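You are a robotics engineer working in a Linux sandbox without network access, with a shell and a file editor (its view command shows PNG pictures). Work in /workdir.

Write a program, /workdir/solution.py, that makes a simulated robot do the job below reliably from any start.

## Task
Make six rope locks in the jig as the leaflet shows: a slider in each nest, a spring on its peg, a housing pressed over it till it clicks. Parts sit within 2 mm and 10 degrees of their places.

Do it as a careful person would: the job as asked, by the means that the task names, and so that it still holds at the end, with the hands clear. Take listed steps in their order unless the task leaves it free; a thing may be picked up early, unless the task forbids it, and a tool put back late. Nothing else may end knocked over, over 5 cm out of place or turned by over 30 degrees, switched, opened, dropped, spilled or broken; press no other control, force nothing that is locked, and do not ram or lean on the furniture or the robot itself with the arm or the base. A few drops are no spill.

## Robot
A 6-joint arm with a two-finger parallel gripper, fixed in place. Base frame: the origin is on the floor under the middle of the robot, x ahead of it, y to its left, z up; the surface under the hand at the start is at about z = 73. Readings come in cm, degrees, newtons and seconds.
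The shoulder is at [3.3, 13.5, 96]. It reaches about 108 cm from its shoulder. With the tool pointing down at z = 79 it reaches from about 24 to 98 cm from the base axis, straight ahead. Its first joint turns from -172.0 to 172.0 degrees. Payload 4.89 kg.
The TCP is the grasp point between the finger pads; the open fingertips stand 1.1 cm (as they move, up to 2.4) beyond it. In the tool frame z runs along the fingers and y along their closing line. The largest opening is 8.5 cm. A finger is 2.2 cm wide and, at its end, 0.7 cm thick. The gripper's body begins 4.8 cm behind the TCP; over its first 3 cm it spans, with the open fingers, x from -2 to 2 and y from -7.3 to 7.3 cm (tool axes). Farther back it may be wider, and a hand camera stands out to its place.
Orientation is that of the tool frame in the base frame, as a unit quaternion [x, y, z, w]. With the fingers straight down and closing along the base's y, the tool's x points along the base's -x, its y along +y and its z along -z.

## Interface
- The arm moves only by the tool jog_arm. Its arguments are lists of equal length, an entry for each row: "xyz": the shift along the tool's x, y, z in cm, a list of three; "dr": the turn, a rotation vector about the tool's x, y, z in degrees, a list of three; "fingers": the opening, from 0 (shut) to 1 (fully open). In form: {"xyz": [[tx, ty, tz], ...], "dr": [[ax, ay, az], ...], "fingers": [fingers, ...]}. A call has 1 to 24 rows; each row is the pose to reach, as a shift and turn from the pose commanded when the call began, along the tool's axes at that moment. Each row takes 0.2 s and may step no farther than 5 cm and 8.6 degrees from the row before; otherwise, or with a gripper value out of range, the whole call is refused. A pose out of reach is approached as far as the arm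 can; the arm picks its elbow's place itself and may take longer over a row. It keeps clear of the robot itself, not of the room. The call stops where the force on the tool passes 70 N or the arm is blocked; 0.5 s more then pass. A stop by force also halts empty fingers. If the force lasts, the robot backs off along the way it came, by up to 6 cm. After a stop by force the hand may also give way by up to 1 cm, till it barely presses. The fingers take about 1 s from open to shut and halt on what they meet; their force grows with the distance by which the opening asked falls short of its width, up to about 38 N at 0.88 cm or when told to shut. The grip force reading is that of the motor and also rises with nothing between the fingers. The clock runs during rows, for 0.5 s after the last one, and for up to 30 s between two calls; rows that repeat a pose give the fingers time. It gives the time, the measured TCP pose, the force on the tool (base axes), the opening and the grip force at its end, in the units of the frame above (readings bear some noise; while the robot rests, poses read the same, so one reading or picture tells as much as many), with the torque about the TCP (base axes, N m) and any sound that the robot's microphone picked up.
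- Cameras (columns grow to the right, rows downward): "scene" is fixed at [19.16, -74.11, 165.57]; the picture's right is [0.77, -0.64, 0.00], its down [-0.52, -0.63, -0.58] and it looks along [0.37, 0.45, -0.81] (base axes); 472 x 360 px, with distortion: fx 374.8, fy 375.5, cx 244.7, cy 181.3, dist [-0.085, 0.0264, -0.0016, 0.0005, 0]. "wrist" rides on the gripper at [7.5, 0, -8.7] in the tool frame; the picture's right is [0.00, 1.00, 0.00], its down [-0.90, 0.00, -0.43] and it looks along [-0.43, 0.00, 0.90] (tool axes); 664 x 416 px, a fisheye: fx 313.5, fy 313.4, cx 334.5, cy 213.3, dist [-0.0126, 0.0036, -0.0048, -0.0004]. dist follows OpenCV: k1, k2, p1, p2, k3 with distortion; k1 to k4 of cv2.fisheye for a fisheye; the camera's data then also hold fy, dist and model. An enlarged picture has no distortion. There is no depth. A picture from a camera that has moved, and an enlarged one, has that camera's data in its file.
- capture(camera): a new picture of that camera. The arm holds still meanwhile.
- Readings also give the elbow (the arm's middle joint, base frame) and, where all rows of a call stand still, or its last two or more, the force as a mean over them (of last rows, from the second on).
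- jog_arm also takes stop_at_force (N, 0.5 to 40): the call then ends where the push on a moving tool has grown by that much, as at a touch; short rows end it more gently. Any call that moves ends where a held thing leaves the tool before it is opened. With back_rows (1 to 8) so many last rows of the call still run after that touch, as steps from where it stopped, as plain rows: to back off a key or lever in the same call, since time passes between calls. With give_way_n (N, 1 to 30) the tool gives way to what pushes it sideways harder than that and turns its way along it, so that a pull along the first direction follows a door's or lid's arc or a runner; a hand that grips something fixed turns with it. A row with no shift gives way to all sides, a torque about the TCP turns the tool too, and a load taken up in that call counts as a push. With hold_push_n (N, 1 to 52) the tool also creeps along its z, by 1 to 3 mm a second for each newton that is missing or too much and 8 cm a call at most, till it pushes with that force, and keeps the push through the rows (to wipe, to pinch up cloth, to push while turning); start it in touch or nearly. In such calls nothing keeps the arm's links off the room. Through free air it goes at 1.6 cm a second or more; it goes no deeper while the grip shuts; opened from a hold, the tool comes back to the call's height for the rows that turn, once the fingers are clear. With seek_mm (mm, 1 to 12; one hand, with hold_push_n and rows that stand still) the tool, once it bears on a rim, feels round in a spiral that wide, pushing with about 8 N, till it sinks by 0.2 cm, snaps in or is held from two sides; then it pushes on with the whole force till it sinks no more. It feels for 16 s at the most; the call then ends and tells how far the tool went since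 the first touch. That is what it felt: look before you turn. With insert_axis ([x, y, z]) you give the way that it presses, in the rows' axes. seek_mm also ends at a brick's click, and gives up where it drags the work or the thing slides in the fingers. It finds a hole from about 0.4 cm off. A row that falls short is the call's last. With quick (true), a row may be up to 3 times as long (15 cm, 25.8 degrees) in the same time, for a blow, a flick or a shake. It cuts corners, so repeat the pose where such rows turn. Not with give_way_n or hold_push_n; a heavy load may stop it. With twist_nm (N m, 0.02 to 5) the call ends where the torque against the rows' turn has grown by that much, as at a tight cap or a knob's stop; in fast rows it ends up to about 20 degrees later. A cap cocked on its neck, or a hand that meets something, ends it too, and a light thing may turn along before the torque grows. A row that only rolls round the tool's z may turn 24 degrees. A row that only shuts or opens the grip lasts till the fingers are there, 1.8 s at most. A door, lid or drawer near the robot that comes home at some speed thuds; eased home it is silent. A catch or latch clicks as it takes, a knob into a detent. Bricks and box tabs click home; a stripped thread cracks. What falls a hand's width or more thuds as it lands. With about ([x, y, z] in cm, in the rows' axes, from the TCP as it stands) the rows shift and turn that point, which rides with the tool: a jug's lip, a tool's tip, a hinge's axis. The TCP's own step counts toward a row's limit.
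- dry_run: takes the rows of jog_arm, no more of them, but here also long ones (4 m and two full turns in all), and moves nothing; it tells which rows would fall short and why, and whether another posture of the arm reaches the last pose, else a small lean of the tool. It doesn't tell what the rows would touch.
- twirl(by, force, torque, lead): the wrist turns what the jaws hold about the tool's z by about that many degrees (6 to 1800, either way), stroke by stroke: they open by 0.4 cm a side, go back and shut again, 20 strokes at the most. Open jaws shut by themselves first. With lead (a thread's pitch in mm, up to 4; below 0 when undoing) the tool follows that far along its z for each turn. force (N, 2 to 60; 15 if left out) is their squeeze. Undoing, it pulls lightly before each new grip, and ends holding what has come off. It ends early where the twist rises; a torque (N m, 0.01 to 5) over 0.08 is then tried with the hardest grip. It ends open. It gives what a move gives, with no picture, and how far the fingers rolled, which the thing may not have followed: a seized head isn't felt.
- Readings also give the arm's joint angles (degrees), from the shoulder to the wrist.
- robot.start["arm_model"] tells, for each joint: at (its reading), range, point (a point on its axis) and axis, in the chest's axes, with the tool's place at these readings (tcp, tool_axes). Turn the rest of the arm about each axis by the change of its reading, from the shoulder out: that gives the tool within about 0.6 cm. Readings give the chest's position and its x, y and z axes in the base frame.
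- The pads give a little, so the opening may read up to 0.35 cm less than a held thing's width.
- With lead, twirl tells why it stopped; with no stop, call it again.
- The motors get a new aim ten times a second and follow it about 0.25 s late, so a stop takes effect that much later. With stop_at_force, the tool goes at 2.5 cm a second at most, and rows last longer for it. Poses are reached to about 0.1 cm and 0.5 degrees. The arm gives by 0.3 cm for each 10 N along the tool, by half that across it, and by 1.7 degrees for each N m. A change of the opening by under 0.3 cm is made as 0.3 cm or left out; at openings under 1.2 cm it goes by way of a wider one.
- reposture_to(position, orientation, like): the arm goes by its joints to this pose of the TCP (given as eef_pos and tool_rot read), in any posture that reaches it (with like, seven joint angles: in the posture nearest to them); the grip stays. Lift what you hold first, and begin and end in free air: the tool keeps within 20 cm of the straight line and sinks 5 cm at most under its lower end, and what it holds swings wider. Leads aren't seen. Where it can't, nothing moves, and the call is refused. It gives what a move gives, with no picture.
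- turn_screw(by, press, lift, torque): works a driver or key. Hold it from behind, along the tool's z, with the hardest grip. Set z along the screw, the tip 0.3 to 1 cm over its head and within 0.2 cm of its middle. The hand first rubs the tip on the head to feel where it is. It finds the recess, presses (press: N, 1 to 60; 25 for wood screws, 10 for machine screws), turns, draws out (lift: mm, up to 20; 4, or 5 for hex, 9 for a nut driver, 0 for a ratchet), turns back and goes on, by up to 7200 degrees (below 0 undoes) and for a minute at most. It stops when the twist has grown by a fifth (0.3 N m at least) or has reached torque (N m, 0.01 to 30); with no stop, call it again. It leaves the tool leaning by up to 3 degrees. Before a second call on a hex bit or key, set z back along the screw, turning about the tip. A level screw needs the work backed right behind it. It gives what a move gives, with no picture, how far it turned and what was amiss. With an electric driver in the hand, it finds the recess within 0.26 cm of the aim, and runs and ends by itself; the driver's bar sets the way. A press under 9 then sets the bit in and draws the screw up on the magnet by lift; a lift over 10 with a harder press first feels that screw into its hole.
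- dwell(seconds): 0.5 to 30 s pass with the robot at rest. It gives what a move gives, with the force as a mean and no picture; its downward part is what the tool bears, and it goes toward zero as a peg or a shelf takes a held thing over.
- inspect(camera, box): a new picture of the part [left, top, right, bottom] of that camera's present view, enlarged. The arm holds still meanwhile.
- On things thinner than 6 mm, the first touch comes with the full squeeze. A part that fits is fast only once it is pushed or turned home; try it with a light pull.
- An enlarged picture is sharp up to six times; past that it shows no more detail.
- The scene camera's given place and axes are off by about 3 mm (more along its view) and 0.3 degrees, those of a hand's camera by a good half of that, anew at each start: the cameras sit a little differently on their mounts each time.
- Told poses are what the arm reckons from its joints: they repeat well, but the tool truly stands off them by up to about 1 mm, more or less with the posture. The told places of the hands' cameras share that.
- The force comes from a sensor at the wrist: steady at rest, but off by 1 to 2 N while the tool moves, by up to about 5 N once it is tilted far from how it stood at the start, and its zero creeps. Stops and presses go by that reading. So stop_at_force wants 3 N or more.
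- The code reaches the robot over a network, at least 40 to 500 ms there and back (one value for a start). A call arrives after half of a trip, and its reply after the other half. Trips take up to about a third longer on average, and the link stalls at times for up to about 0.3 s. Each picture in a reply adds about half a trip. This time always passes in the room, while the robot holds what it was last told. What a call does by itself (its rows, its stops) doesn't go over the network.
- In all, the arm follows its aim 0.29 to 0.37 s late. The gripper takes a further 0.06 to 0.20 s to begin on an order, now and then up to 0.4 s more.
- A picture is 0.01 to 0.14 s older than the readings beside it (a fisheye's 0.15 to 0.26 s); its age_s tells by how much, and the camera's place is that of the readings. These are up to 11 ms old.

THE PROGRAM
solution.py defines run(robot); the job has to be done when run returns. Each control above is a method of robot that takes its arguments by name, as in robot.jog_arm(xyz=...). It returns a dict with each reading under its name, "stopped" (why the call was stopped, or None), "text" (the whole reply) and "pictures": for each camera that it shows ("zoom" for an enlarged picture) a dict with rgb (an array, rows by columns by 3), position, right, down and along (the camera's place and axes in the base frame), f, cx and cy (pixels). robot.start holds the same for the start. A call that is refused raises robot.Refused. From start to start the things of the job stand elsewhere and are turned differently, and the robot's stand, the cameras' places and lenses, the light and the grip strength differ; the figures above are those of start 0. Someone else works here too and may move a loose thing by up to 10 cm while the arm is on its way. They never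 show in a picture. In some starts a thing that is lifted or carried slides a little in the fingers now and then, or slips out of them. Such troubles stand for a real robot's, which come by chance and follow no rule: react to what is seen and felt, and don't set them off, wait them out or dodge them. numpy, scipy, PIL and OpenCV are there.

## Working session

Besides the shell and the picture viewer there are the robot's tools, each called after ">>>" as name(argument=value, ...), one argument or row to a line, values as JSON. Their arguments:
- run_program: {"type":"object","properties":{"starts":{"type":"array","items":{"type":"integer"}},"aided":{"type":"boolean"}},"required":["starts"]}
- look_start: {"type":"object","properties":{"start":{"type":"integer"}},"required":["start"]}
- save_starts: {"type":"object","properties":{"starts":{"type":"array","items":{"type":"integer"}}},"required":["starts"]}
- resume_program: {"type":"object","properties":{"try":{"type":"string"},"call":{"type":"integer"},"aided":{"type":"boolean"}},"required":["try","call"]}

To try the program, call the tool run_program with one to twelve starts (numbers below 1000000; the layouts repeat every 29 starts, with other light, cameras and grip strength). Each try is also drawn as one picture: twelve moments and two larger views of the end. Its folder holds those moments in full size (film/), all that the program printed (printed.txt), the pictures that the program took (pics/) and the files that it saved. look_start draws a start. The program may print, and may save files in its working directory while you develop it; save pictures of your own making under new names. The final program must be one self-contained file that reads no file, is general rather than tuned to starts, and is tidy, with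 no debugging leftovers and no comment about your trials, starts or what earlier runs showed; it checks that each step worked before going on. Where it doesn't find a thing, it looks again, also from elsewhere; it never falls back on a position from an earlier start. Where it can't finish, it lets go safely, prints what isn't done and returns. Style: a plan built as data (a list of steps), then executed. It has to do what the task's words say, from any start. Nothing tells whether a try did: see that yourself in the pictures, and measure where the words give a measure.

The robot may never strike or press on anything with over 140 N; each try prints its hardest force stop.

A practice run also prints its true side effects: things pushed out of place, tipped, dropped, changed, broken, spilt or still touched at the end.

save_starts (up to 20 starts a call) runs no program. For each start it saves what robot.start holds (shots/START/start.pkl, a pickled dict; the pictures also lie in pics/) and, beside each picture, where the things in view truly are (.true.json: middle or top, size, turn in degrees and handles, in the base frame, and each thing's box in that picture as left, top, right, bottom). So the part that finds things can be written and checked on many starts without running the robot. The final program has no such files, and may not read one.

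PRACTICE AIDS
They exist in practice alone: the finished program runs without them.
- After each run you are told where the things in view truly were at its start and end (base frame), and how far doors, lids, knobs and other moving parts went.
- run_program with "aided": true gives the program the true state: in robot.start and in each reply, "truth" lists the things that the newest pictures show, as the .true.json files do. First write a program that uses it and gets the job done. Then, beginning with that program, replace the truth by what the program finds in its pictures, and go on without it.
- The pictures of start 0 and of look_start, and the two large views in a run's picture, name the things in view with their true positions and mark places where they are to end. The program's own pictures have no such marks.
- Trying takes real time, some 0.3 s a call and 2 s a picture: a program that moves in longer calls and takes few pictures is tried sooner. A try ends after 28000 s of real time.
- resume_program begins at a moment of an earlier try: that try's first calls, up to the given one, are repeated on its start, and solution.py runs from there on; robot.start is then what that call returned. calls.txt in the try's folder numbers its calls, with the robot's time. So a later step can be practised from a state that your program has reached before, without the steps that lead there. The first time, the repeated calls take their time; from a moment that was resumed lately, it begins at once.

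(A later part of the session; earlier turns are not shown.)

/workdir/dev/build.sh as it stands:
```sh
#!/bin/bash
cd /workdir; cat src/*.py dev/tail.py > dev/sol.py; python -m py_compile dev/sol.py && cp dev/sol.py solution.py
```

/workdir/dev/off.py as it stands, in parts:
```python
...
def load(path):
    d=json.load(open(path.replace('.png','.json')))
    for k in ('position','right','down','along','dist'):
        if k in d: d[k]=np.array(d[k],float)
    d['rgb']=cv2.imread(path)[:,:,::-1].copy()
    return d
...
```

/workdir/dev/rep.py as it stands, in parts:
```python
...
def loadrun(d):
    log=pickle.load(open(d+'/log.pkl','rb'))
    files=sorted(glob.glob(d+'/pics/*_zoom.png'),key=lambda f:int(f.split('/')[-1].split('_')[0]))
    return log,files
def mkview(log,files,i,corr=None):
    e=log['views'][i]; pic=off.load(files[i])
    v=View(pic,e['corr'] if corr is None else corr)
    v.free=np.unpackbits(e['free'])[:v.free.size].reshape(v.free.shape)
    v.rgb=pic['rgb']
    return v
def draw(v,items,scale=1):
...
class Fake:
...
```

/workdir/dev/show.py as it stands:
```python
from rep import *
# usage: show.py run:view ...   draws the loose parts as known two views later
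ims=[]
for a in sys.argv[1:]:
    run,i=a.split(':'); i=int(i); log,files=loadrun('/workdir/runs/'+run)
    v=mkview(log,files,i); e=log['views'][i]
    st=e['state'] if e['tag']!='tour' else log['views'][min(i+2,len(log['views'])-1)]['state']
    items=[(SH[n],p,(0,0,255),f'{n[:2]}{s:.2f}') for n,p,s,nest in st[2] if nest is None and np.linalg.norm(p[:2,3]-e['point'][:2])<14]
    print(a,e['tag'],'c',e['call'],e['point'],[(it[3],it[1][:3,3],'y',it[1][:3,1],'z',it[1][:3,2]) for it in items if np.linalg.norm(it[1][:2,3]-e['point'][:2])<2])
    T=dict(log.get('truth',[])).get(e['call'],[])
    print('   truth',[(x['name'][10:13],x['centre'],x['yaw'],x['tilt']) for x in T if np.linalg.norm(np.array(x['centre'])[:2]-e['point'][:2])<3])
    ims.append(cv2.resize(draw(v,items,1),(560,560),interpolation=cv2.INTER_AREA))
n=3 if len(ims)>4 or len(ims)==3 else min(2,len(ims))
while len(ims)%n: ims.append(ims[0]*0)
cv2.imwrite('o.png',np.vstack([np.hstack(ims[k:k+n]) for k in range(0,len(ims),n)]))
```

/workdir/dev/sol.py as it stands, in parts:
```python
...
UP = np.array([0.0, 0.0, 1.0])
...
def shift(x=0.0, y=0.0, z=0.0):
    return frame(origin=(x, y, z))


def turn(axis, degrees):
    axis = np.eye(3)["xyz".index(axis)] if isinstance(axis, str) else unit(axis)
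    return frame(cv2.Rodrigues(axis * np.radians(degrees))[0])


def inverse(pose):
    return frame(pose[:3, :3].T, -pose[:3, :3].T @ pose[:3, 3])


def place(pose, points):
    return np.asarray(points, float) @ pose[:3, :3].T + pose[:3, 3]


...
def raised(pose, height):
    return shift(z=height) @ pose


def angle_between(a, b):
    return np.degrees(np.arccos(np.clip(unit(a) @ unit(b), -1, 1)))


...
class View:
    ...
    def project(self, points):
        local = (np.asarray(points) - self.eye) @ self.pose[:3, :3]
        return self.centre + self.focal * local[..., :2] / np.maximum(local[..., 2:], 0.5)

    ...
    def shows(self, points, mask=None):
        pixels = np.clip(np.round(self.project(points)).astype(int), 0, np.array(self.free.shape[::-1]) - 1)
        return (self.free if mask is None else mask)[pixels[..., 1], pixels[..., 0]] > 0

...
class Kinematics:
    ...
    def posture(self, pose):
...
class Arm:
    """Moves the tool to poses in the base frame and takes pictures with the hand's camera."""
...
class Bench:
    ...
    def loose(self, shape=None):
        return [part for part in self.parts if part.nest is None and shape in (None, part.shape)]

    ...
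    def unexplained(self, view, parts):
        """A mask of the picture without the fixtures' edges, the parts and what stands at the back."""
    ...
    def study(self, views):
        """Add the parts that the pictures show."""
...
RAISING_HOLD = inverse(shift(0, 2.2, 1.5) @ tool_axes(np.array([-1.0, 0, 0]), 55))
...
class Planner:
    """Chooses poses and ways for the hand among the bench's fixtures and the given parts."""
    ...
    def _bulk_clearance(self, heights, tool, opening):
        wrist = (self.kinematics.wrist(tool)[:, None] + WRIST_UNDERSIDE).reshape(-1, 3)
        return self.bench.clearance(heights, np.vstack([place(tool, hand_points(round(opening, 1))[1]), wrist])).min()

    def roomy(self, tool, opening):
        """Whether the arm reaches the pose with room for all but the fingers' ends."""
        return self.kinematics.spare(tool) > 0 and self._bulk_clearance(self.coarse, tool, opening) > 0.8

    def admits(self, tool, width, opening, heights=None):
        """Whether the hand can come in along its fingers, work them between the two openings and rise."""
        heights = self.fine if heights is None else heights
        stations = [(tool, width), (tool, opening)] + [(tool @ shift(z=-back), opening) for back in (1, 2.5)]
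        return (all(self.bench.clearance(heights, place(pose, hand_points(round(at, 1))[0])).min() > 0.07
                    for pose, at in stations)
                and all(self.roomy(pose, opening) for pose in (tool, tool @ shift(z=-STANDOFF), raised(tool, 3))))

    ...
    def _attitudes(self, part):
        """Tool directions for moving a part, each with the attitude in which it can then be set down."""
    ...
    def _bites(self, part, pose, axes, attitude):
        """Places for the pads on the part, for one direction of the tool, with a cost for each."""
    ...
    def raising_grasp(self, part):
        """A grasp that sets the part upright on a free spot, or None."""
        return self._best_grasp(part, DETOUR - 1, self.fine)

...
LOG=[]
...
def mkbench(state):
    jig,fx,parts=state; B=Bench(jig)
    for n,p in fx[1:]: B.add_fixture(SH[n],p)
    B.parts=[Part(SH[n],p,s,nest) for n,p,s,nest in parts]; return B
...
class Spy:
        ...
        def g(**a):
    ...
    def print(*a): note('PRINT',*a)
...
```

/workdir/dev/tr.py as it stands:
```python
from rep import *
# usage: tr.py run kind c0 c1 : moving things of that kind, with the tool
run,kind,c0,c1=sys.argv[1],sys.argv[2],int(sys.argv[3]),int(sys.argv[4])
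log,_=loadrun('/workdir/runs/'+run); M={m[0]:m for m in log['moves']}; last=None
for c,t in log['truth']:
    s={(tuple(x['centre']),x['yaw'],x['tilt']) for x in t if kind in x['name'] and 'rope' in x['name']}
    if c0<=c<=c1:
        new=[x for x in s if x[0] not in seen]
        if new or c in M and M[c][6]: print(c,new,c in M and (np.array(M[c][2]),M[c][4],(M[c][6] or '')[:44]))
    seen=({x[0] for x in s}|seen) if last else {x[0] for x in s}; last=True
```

```bash
cd /workdir/dev; bash build.sh; python - <<'E'
from rep import *
log,_=loadrun('/workdir/runs/021_start12')
arm=Arm(Fake(12)); K=arm.kinematics
e=log['views'][100]; B=mkbench(e['state']); arm.aim=e['tool']
for p in B.loose():
    P=Planner(B,arm,[o for o in B.parts if o is not p],[]); t=time.time(); g=P.raising_grasp(p); print(p.centre,g and g.tool[:3,3],time.time()-t)
p=B.loose()[-1]
for yaw in (0,180):
    tool=p.pose@turn('y',yaw)@inverse(RAISING_HOLD); print(tool[:3,2],P.roomy(tool,5),P.admits(tool,4.2,5.2),K.posture(tool),P._bulk_clearance(P.coarse,tool,5),P._bulk_clearance(P.coarse,tool,5.2))
for pose,axes,att,cost in P._attitudes(p):
    rough=shift(*p.centre)@axes@shift(z=-2.0)
    if cost<9: print(axes[:3,2],cost,P.roomy(raised(rough,.5),3),K.posture(rough),[ (round(c,1),P.admits(g.tool,g.width,g.opening),round(P._bulk_clearance(P.coarse,g.tool,g.opening),1)) for c,g in sorted(P._bites(p,pose,axes,att),key=lambda e:e[0])[:3]])
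E
python show.py 021_start14:54 021_start14:61 021_start14:68 021_start14:75 021_start14:92 021_start14:55; python tr.py 021_start14 slider 100 290
```

```text
[ 79.22 -36.72  73.54] None 0.01845383644104004
[ 61.35 -10.17  73.54] None 0.015669822692871094
[ 52.99 -44.    73.54] None 0.043595075607299805
[-0.41  0.71 -0.57] True False [-56.4   78.92  75.03 -54.98   2.96   2.04] 1.0032017170074852 1.0240851067823797
[-0.41  0.71  0.57] False False [ -56.39   90.4    72.03 -125.08    2.94  177.91] -22.555438915151335 -22.555438915151335
[-0.29  0.5  -0.82] 0.7011593009182454 False [ -56.08   69.54   75.17  -34.94    2.26 -176.8 ] [(np.float64(0.4), False, np.float64(2.8)), (np.float64(1.1), False, np.float64(2.8)), (np.float64(1.5), False, np.float64(2.9))]
[-0.41  0.71 -0.57] 1.1011593009182454 True [-56.37  78.35  74.68 -54.95   2.98   2.06] [(np.float64(-0.7), False, np.float64(1.3)), (np.float64(-0.5), False, np.float64(1.4)), (np.float64(-0.4), False, np.float64(1.3))]
[-0.44  0.76 -0.47] 1.2411593009182453 False [-56.44  81.05  74.47 -61.95   3.14   1.65] [(np.float64(-1.4), False, np.float64(0.5)), (np.float64(-1.2), False, np.float64(0.6)), (np.float64(-1.1), False, np.float64(0.5))]
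021_start14:54 take c 200 [62.03 35.66 74.78] [('sl0.72', array([62.03, 35.66, 74.78]), 'y', array([ 0.41, -0.68, -0.61]), 'z', array([ 0.83, -0.  ,  0.56]))]
   truth []
021_start14:61 take c 217 [47.85 34.41 74.91] [('sl0.62', array([47.85, 34.41, 74.91]), 'y', array([ 0.98,  0.07, -0.16]), 'z', array([0.01, 0.9 , 0.44]))]
   truth []
021_start14:68 take c 233 [61.98 35.42 74.81] [('sl0.71', array([61.98, 35.42, 74.81]), 'y', array([ 0.27, -0.87, -0.42]), 'z', array([ 0.83, -0.01,  0.55]))]
   truth []
021_start14:75 take c 248 [61.95 35.62 74.75] [('sl0.74', array([61.95, 35.62, 74.75]), 'y', array([ 0.38, -0.7 , -0.6 ]), 'z', array([ 0.84, -0.01,  0.55]))]
   truth []
021_start14:92 take c 284 [ 72.34 -69.93  74.39] [('sl0.66', array([ 72.34, -69.93,  74.39]), 'y', array([0., 0., 1.]), 'z', array([ 0.6,  0.8, -0. ]))]
   truth [('sli', [72.3, -69.9, 74.3], -37.0, 0)]
021_start14:55 tour c 204 [62.03 35.66 74.09] []
   truth []
105 [((72.2, -32.8, 74.3), 13.0, 1)] (array([ 72.24, -32.82,  77.01]), 0.66, '')
106 [((72.2, -32.8, 77.3), 13.0, 1)] (array([ 72.28, -32.82,  79.97]), 0.66, '')
107 [((65.8, -38.4, 80.0), 90.0, 1)] (array([ 65.82, -38.35,  82.64]), 0.66, '')
109 [((65.8, -35.4, 80.0), 90.0, 1)] (array([ 65.78, -35.39,  82.63]), 0.66, '')
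111 [((65.8, -35.5, 76.6), 90.0, 1)] (array([ 65.81, -35.43,  79.27]), 0.66, '')
112 [((65.8, -35.4, 75.3), 90.0, 1)] (array([ 65.82, -35.34,  77.99]), 0.66, '')
121 [((76.8, -21.7, 77.3), -13.0, 1)] (array([ 76.78, -21.77,  79.91]), 0.63, '')
122 [((65.8, -31.9, 79.9), -90.0, 1)] (array([ 65.79, -31.92,  82.56]), 0.63, '')
124 [((65.9, -29.0, 79.9), -90.0, 1)] (array([ 65.88, -28.97,  82.55]), 0.63, '')
126 [((65.8, -29.0, 76.5), -90.0, 1)] (array([ 65.81, -28.98,  79.19]), 0.63, '')
127 [((65.8, -29.0, 75.3), -90.0, 1)] (array([ 65.81, -28.99,  77.95]), 0.63, '')
136 [((48.0, -36.9, 77.3), -60.0, 1)] (array([ 47.97, -36.97,  79.98]), 0.63, '')
137 [((65.8, -25.6, 79.9), -90.0, 1)] (array([ 65.82, -25.67,  82.61]), 0.63, '')
139 [((65.8, -22.7, 80.0), -90.0, 1)] (array([ 65.82, -22.71,  82.64]), 0.63, '')
140 [((65.8, -22.7, 79.9), -90.0, 1)] False
141 [((65.8, -22.7, 76.5), -90.0, 1)] (array([ 65.8 , -22.73,  79.21]), 0.63, '')
142 [((65.8, -22.7, 75.3), -90.0, 0)] (array([ 65.82, -22.72,  77.98]), 0.63, '')
150 [((51.9, -45.2, 74.3), 160.0, 0)] (array([ 51.63, -45.17,  76.92]), 0.63, '')
151 [((51.8, -45.2, 77.3), 160.0, 0)] (array([ 51.61, -45.17,  79.94]), 0.63, '')
152 [((60.2, -38.6, 79.8), 90.0, 0)] (array([ 60.21, -38.4 ,  82.47]), 0.63, '')
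154 [((60.1, -35.7, 79.9), 90.0, 0)] (array([ 60.14, -35.47,  82.53]), 0.63, '')
156 [((60.2, -35.7, 82.9), 90.0, 0)] (array([ 60.15, -35.47,  85.49]), 0.63, '')
157 [((48.1, -37.2, 77.3), 120.0, 0)] (array([ 47.96, -37.04,  79.88]), 0.63, '')
158 [((48.1, -37.2, 75.0), 120.0, 0)] (array([ 48.  , -37.03,  77.64]), 0.63, '')
159 [((48.1, -37.2, 74.3), 120.0, 0)] (array([ 48.02, -37.  ,  76.92]), 0.63, 'stopped in row 8: the force on the tool chan')
172 [((60.1, -38.4, 79.9), 90.0, 1)] (array([ 60.15, -38.4 ,  82.59]), 0.66, '')
174 [((60.2, -35.4, 79.9), 90.0, 1)] (array([ 60.21, -35.39,  82.56]), 0.66, '')
176 [((60.2, -35.4, 76.6), 90.0, 1)] (array([ 60.24, -35.43,  79.22]), 0.66, '')
177 [((60.2, -35.3, 75.3), 90.0, 1)] (array([ 60.23, -35.36,  77.94]), 0.66, '')
186 [((47.6, -59.6, 77.3), 28.0, 1)] (array([ 47.54, -59.57,  79.92]), 0.63, '')
187 [((60.2, -32.0, 79.8), 90.0, 1)] (array([ 60.24, -32.05,  82.47]), 0.63, '')
189 [((60.2, -29.0, 79.9), 90.0, 0)] (array([ 60.19, -29.07,  82.5 ]), 0.63, '')
191 [((60.2, -29.1, 76.5), 90.0, 1)] (array([ 60.19, -29.07,  79.17]), 0.63, '')
192 [((60.2, -29.1, 75.3), 90.0, 1)] (array([ 60.23, -29.11,  77.94]), 0.63, '')
288 [((72.3, -69.9, 77.3), -37.0, 0)] (array([ 72.1 , -69.76,  79.01]), 0.66, '')
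289 [((48.0, -36.9, 77.4), -60.0, 0)] (array([ 47.82, -36.68,  79.11]), 0.63, '')
290 [((47.9, -37.0, 75.1), -60.0, 0)] (array([ 47.74, -36.74,  76.76]), 0.63, '')
```

View /workdir/dev/o.png

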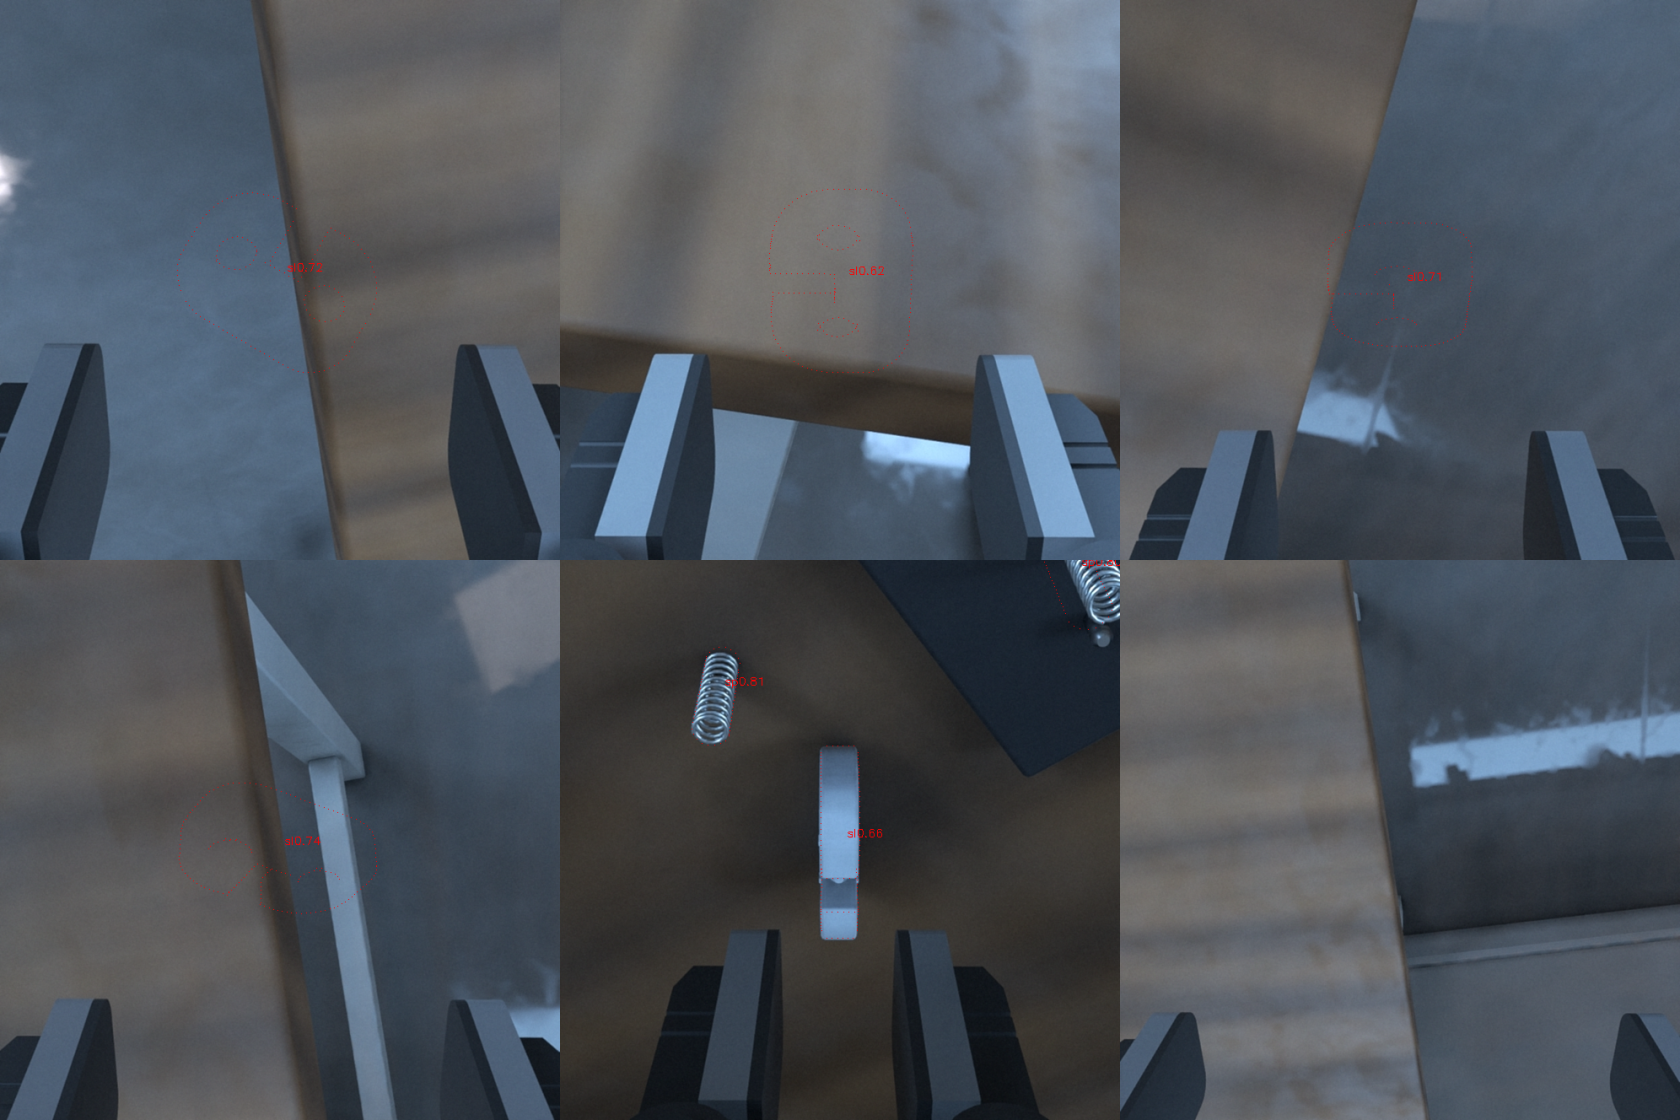

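```bash
cd /workdir/dev; grep -h " parts " ../runs/021_start*/notes.txt ../runs/020_start*/notes.txt | cut -c1-200; python - <<'E'
from rep import *
for run in ('021_start14',):
    log,_=loadrun('/workdir/runs/'+run)
    for s in log['states'][2:3]:
        B=mkbench(s['state'])
        for p in B.parts: print(p.shape.name,round(p.score,2),place(B.to_jig,p.centre),p.centre,angle_between(p.pose[:3,1],UP).round())
# spread of parts in jig coordinates over saved starts
import json
U=[]
for f in sorted(glob.glob('/workdir/runs/02[01]_start*/log.pkl')):
    log=pickle.load(open(f,'rb')); jig=log['states'][2]['state'][0]
    for c,t in log['truth']:
        U+=[place(inverse(jig),x['centre']) for x in t if 'rope lock' in x['name'] and 'leaf' not in x['name']]
U=np.array(U); print(U.min(0),U.max(0))
E
```

```text
 163s c34 v15 parts ho0.92 sl0.86 ho0.92 ho0.76 ho0.81 ho0.89 sl0.80 sl0.91 sl0.89 sl0.89 sl0.79 ho0.85 sp0.67 sp0.81 sp0.68 sp0.73 sp0.80 sp0.84
 172s c34 v15 parts sl0.85 sl0.84 sl0.73 ho0.88 ho0.84 ho0.80 ho0.82 sl0.85 sl0.89 sl0.89 ho0.69 ho0.86 sp0.85 sp0.84 sp0.85 sp0.79 sp0.80 sp0.83
 160s c34 v15 parts ho0.83 sl0.82 ho0.83 ho0.82 sl0.78 ho0.80 sl0.83 sl0.81 sl0.83 sl0.79 ho0.82 ho0.69 sp0.60 sp0.54 sp0.85 sp0.80 sp0.82 sp0.76
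 180s c34 v15 parts sl0.90 ho0.91 ho0.83 ho0.75 sl0.81 sl0.82 sl0.72 ho0.75 sl0.85 sl0.82 ho0.86 ho0.70 sp0.79 sp0.82 sp0.87 sp0.88 sp0.85 sp0.77
 242s c52 v24 parts sl0.84 ho0.90 ho0.92 sl0.75 ho0.84 ho0.86 ho0.75 sl0.81 sl0.86 sl0.82 sp0.79 sp0.80 sp0.82 sp0.82 sp0.81 sp0.53 sl0.72 ho0.88
 145s c34 v15 parts sl0.85 ho0.91 sl0.82 ho0.79 ho0.82 sl0.78 ho0.87 ho0.77 sl0.73 sl0.86 sl0.86 ho0.88 sp0.86 sp0.86 sp0.80 sp0.85 sp0.78 sp0.76
 152s c34 v15 parts ho0.92 sl0.84 sl0.85 ho0.79 sl0.86 ho0.91 sl0.83 sl0.79 ho0.82 ho0.90 sl0.73 ho0.89 sp0.77 sp0.60 sp0.82 sp0.81 sp0.64 sp0.75
 181s c34 v15 parts sl0.83 ho0.88 sl0.87 sl0.74 ho0.83 ho0.81 ho0.70 sl0.83 ho0.85 sl0.82 sl0.80 ho0.85 sp0.57 sp0.84 sp0.85 sp0.86 sp0.75 sp0.87
 122s c34 v15 parts sl0.82 sl0.86 ho0.80 ho0.93 ho0.76 sl0.69 sl0.79 sl0.87 sl0.79 ho0.89 ho0.91 ho0.80 sp0.75 sp0.78 sp0.78 sp0.80 sp0.74 sp0.69
 109s c34 v15 parts sl0.86 ho0.90 sl0.82 ho0.80 ho0.81 sl0.78 ho0.87 ho0.77 sl0.74 sl0.85 sl0.85 ho0.87 sp0.84 sp0.86 sp0.79 sp0.84 sp0.78 sp0.75
 120s c34 v15 parts ho0.92 sl0.84 sl0.84 ho0.79 sl0.84 ho0.92 sl0.82 sl0.78 ho0.82 ho0.89 sl0.74 ho0.90 sp0.77 sp0.61 sp0.82 sp0.81 sp0.67 sp0.75
 125s c34 v15 parts sl0.82 sl0.85 sl0.82 ho0.80 ho0.88 sl0.74 ho0.79 sl0.82 sl0.73 ho0.86 ho0.81 ho0.80 sp0.82 sp0.83 sp0.87 sp0.80 sp0.88 sp0.87
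 132s c34 v15 parts sl0.72 ho0.80 ho0.86 sl0.79 ho0.88 ho0.63 ho0.73 sl0.86 sl0.75 sl0.76 sl0.74 ho0.62 sp0.56 sp0.73 sp0.80 sp0.75 sp0.74 sp0.77
 127s c34 v15 parts ho0.91 sl0.84 sl0.88 sl0.80 ho0.93 ho0.80 sl0.83 ho0.88 sl0.89 sl0.88 ho0.80 ho0.83 sp0.67 sp0.58 sp0.80 sp0.82 sp0.71 sp0.74
slider 0.84 [3.89 9.25 1.3 ] [ 72.25 -32.92  74.39] 0.0
housing 0.9 [-5.92  9.6   0.55] [ 72.63 -23.11  73.65] 90.0
housing 0.92 [-7.29 -8.06  0.55] [ 54.97 -21.7   73.65] 90.0
slider 0.75 [8.25 0.38 2.3 ] [ 63.37 -37.26  75.39] 0.0
housing 0.84 [-11.51  -1.24   1.55] [ 61.79 -17.5   74.65] 90.0
housing 0.86 [-29.08   1.66   1.75] [64.73  0.07 74.85] 90.0
housing 0.75 [-17.41  13.41   0.55] [ 76.46 -11.64  73.65] 90.0
slider 0.81 [-7.35 13.64  1.3 ] [ 76.67 -21.69  74.39] 0.0
slider 0.86 [ 30.6  -15.33   1.31] [ 47.6  -59.57  74.39] 0.0
slider 0.82 [ 16.28 -11.13   1.3 ] [ 51.84 -45.26  74.39] 0.0
spring 0.79 [11.08 -8.24  1.05] [ 54.74 -40.07  74.14] 0.0
spring 0.8 [34.85  6.8   2.06] [ 69.73 -63.88  75.14] 0.0
spring 0.82 [33.52 12.65  1.06] [ 75.58 -62.56  74.14] 0.0
spring 0.82 [39.12 -3.54  1.06] [ 59.37 -68.12  74.14] 0.0
spring 0.81 [40.65  5.68  1.06] [ 68.59 -69.67  74.14] 0.0
spring 0.53 [ -5.67 -25.8    1.05] [ 37.22 -23.28  74.14] 0.0
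slider 0.72 [-64.67  -1.14   1.67] [62.03 35.66 74.78] 128.0
housing 0.88 [ -5.15 -26.09   0.55] [ 36.92 -23.8   73.65] 90.0
[-38.37 -26.12   0.21] [44.13 19.48  9.95]
```

```bash
cd /workdir/dev; cat > miss.py <<'E'
from rep import *
run=sys.argv[1]; target=np.array(eval(sys.argv[2])); i0,i1=int(sys.argv[3]),int(sys.argv[4])
log,files=loadrun('/workdir/runs/'+run)
st=log['states'][2]; B=mkbench(st['state']); B.parts=[]
views=[mkview(log,files,i,st['corr']) for i in range(i0,i1+1)]
views=[v for v in views if v.shows(target[None])[0]]
t=time.time(); B.study(views); print(len(views),time.time()-t)
for v,spot,part,d in LOG:
    if np.linalg.norm(spot[:2]-target[:2])<3: print(views.index(v),spot,round(d,2),part.shape.name,round(part.score,2),part.centre,angle_between(part.pose[:3,1],UP).round())
ims=[]
for v in views:
    x,y=v.project(target).astype(int); im=draw(v,[(p.shape,p.pose) for p in B.parts]); m=B.unexplained(v,[])
    g=np.dstack([np.uint8(255*v.glitter*m)]*3); g[m==0]=(60,0,0)
    crop=lambda a:cv2.resize(cv2.copyMakeBorder(a,150,150,150,150,0)[y:y+300,x:x+300],(450,450))
    ims.append(np.vstack([crop(im),crop(g)]))
cv2.imwrite('o.png',np.hstack(ims))
E
python miss.py 021_start14 "(72.3,-69.9,74.3)" 6 24
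```

```text
2 18.446683645248413
0 [ 72.54 -70.15  74.39] 0.31 slider 0.79 [ 72.3  -69.93  74.39] 0.0
```

View /workdir/dev/o.png

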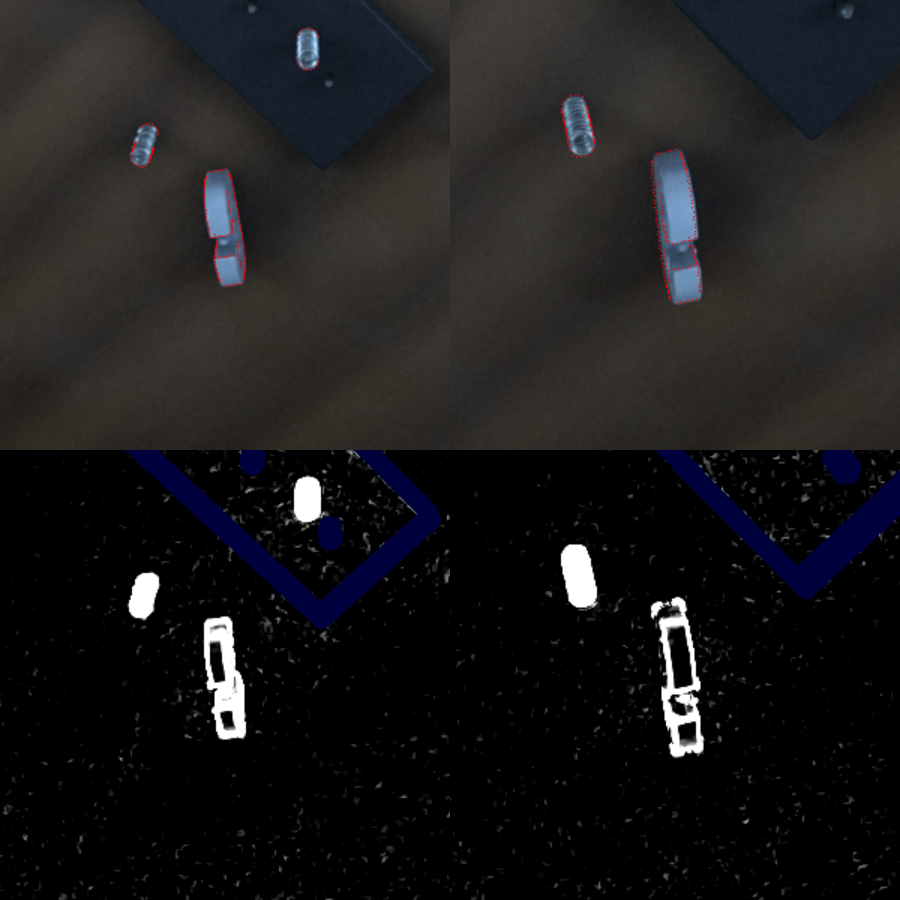

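```bash
cd /workdir/dev; awk '/step fit housing 3/,/step fit housing 4/' ../runs/021_start13/notes.txt | cut -c1-130; python tr.py 021_start13 housing 484 530;  python - <<'E'
import pickle,numpy as np
from scipy.spatial.transform import Rotation as R
D=pickle.load(open('/workdir/runs/021_start13/log.pkl','rb'))
for m in D['moves']:
    if 503<=m[0]<=513: print(m[0],round(m[1]),np.round(m[2],1),np.round(R.from_quat(m[3]).as_matrix()[:,2],2),np.round(R.from_quat(m[3]).as_matrix()[:,1],2),m[4],m[5],(m[6] or '')[:20])
E
python show.py 021_start13:105 021_start13:106 021_start13:107 021_start13:108
```

```text
1038s c469 v100 step fit housing 3
1043s c471 v101 refit housing 0.88 1.00 0.11
1048s c474 v101 grip housing 4.17 4.20 [0.00 0.02 -0.03]
1064s c479 v101 set housing -0.00
1071s c483 v102 refit housing 0.98 1.00 0.06
1074s c486 v102 grip housing 1.13 1.11 [-0.05 0.03 -0.02]
1079s c488 v102 PRINT fit housing 3: the move ended early: stopped in row 8: the held thing left the tool; the commanded pose is n
1091s c495 v105 read 4 0.84 0.25 2.01
1091s c495 v105 coil 1.00
1097s c498 v106 refit housing 0.89 1.00 0.12
1102s c501 v106 grip housing 4.17 4.20 [0.01 -0.01 -0.00]
1118s c506 v106 set housing 0.00
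1124s c510 v107 refit housing 0.97 1.00 0.05
1126s c511 v107 PRINT fit housing 3: the move ended early: stopped in row 11: the force on the tool changed by as much as was aske
1141s c518 v110 refit housing 0.87 1.00 0.02
1141s c518 v110 refit housing 0.71 1.00 0.02
1147s c521 v110 grip housing 4.21 4.20 [0.02 -0.04 -0.03]
1155s c525 v110 set housing 0.01
1160s c529 v111 refit housing 0.92 1.00 0.03
1164s c532 v111 grip housing 1.13 1.11 [0.01 -0.01 -0.00]
1171s c535 v112 seat housing 0.92 0.94 [0.07 0.00 -0.03]
1171s c535 v112 coil 0.99
1174s c537 v113 hold housing 0.82 0.82 [-0.01 -0.03 0.00]
1181s c539 v113 ins housing 0.00 0.00 0.16 [0.04 0.01] [-0.50 0.70 4.20]
1188s c543 v113 press 22.00 0.01 True
1193s c547 v114 verify housing 0.83 1.00 [0.11 0.00 -0.02]
1193s c547 v114 step fit housing 4
488 [((48.3, -35.9, 74.4), 168.0, 1)] (array([ 62.68, -31.6 ,  82.94]), 0.0, 'stopped in row 8: the held thing left the to')
489 [((48.2, -35.9, 74.4), 168.0, 0)] (array([ 62.68, -31.63,  85.9 ]), 0.0, '')
503 [((46.9, -20.1, 81.1), 86.0, 49)] (array([ 46.55, -19.17,  82.98]), 4.17, '')
504 [((48.0, -33.9, 77.4), 30.0, 0)] (array([ 47.11, -32.39,  78.64]), 4.17, '')
505 [((48.3, -36.2, 74.4), 177.0, 0), ((48.0, -34.0, 75.1), 30.0, 0)] (array([ 47.08, -32.46,  76.36]), 4.17, '')
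506 [] (array([ 47.11, -32.47,  75.64]), 4.17, 'stopped in row 8: the force on the tool chan')
511 [] (array([ 48.  , -33.97,  78.18]), 2.26, 'stopped in row 11: the force on the tool cha')
521 [((47.9, -34.0, 74.4), 30.0, 0)] (array([ 47.78, -33.53,  75.51]), 4.21, '')
522 [((47.9, -34.0, 77.4), 30.0, 0)] (array([ 47.78, -33.5 ,  78.46]), 4.21, '')
523 [((48.0, -42.0, 77.5), 42.0, 0)] (array([ 47.78, -41.58,  78.54]), 4.21, '')
524 [((48.0, -42.0, 75.2), 42.0, 0)] (array([ 47.75, -41.54,  76.23]), 4.21, '')
525 [((48.0, -42.0, 74.4), 42.0, 0)] (array([ 47.78, -41.54,  75.52]), 4.21, 'stopped in row 8: the force on the tool chan')
503 1147 [ 46.6 -19.2  83. ] [-0.18 -0.41 -0.89] [ 0.07  0.9  -0.43] 4.17 [-0.9, 1.4, 2.7] 
504 1151 [ 47.1 -32.4  78.6] [ 0.29 -0.5  -0.82] [0.87 0.5  0.  ] 4.17 [-1.0, 0.0, 3.3] 
505 1153 [ 47.1 -32.5  76.4] [ 0.29 -0.5  -0.82] [0.87 0.5  0.  ] 4.17 [-0.9, -0.5, 3.2] 
506 1155 [ 47.1 -32.5  75.6] [ 0.29 -0.5  -0.82] [0.87 0.5  0.  ] 4.17 [-0.6, -0.2, 4.5] stopped in row 8: th
507 1157 [ 47.1 -32.5  75.6] [ 0.28 -0.5  -0.82] [ 0.87  0.5  -0.  ] 5.15 [-0.7, -0.4, 3.4] 
508 1160 [ 45.6 -30.   79.8] [ 0.28 -0.5  -0.82] [ 0.87  0.5  -0.  ] 5.15 [-0.6, -1.0, 2.9] 
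509 1165 [ 48.  -33.9  82. ] [ 0.  0. -1.] [ 0.5  -0.86  0.  ] 2.26 [0.0, 0.7, 0.0] 
511 1168 [ 48.  -34.   78.2] [ 0.  0. -1.] [ 0.5  -0.86  0.  ] 2.26 [0.3, 0.7, 1.9] stopped in row 11: t
512 1170 [ 48.  -33.9  81.2] [ 0.  0. -1.] [ 0.5  -0.86  0.  ] 2.26 [-0.1, 0.1, -0.1] 
513 1175 [ 47.8 -32.6  89.8] [ 0. -0. -1.] [0.98 0.19 0.  ] 8.5 [-0.1, 0.2, -0.1] 
021_start13:105 audit c 495 [ 60.19 -33.96  76.43] []
   truth [('spr', [60.3, -34.0, 76.4], 84.0, 0), ('sli', [60.2, -33.9, 75.3], 90.0, 0)]
021_start13:106 take c 498 [43.98 -9.97 73.53] [('ho0.70', array([43.98, -9.97, 73.53]), 'y', array([0.5 , 0.87, 0.  ]), 'z', array([ 0., -0.,  1.]))]
   truth [('hou', [43.9, -10.0, 73.6], 150.0, 90)]
021_start13:107 take c 510 [ 47.99 -33.97  74.39] [('ho0.70', array([ 47.99, -33.97,  74.39]), 'y', array([ 0., -0.,  1.]), 'z', array([-0.5 ,  0.87,  0.  ]))]
   truth [('hou', [48.0, -34.0, 74.4], 30.0, 0), ('hou', [48.3, -36.2, 74.4], 177.0, 0)]
021_start13:108 tour c 514 [ 48.   -33.97  73.97] [('ho0.87', array([ 47.98, -33.97,  74.39]), 'y', array([ 0., -0.,  1.]), 'z', array([ 0.5 , -0.87, -0.  ]))]
   truth [('hou', [48.0, -34.0, 74.4], 30.0, 0), ('hou', [48.3, -36.2, 74.4], 177.0, 0)]
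```

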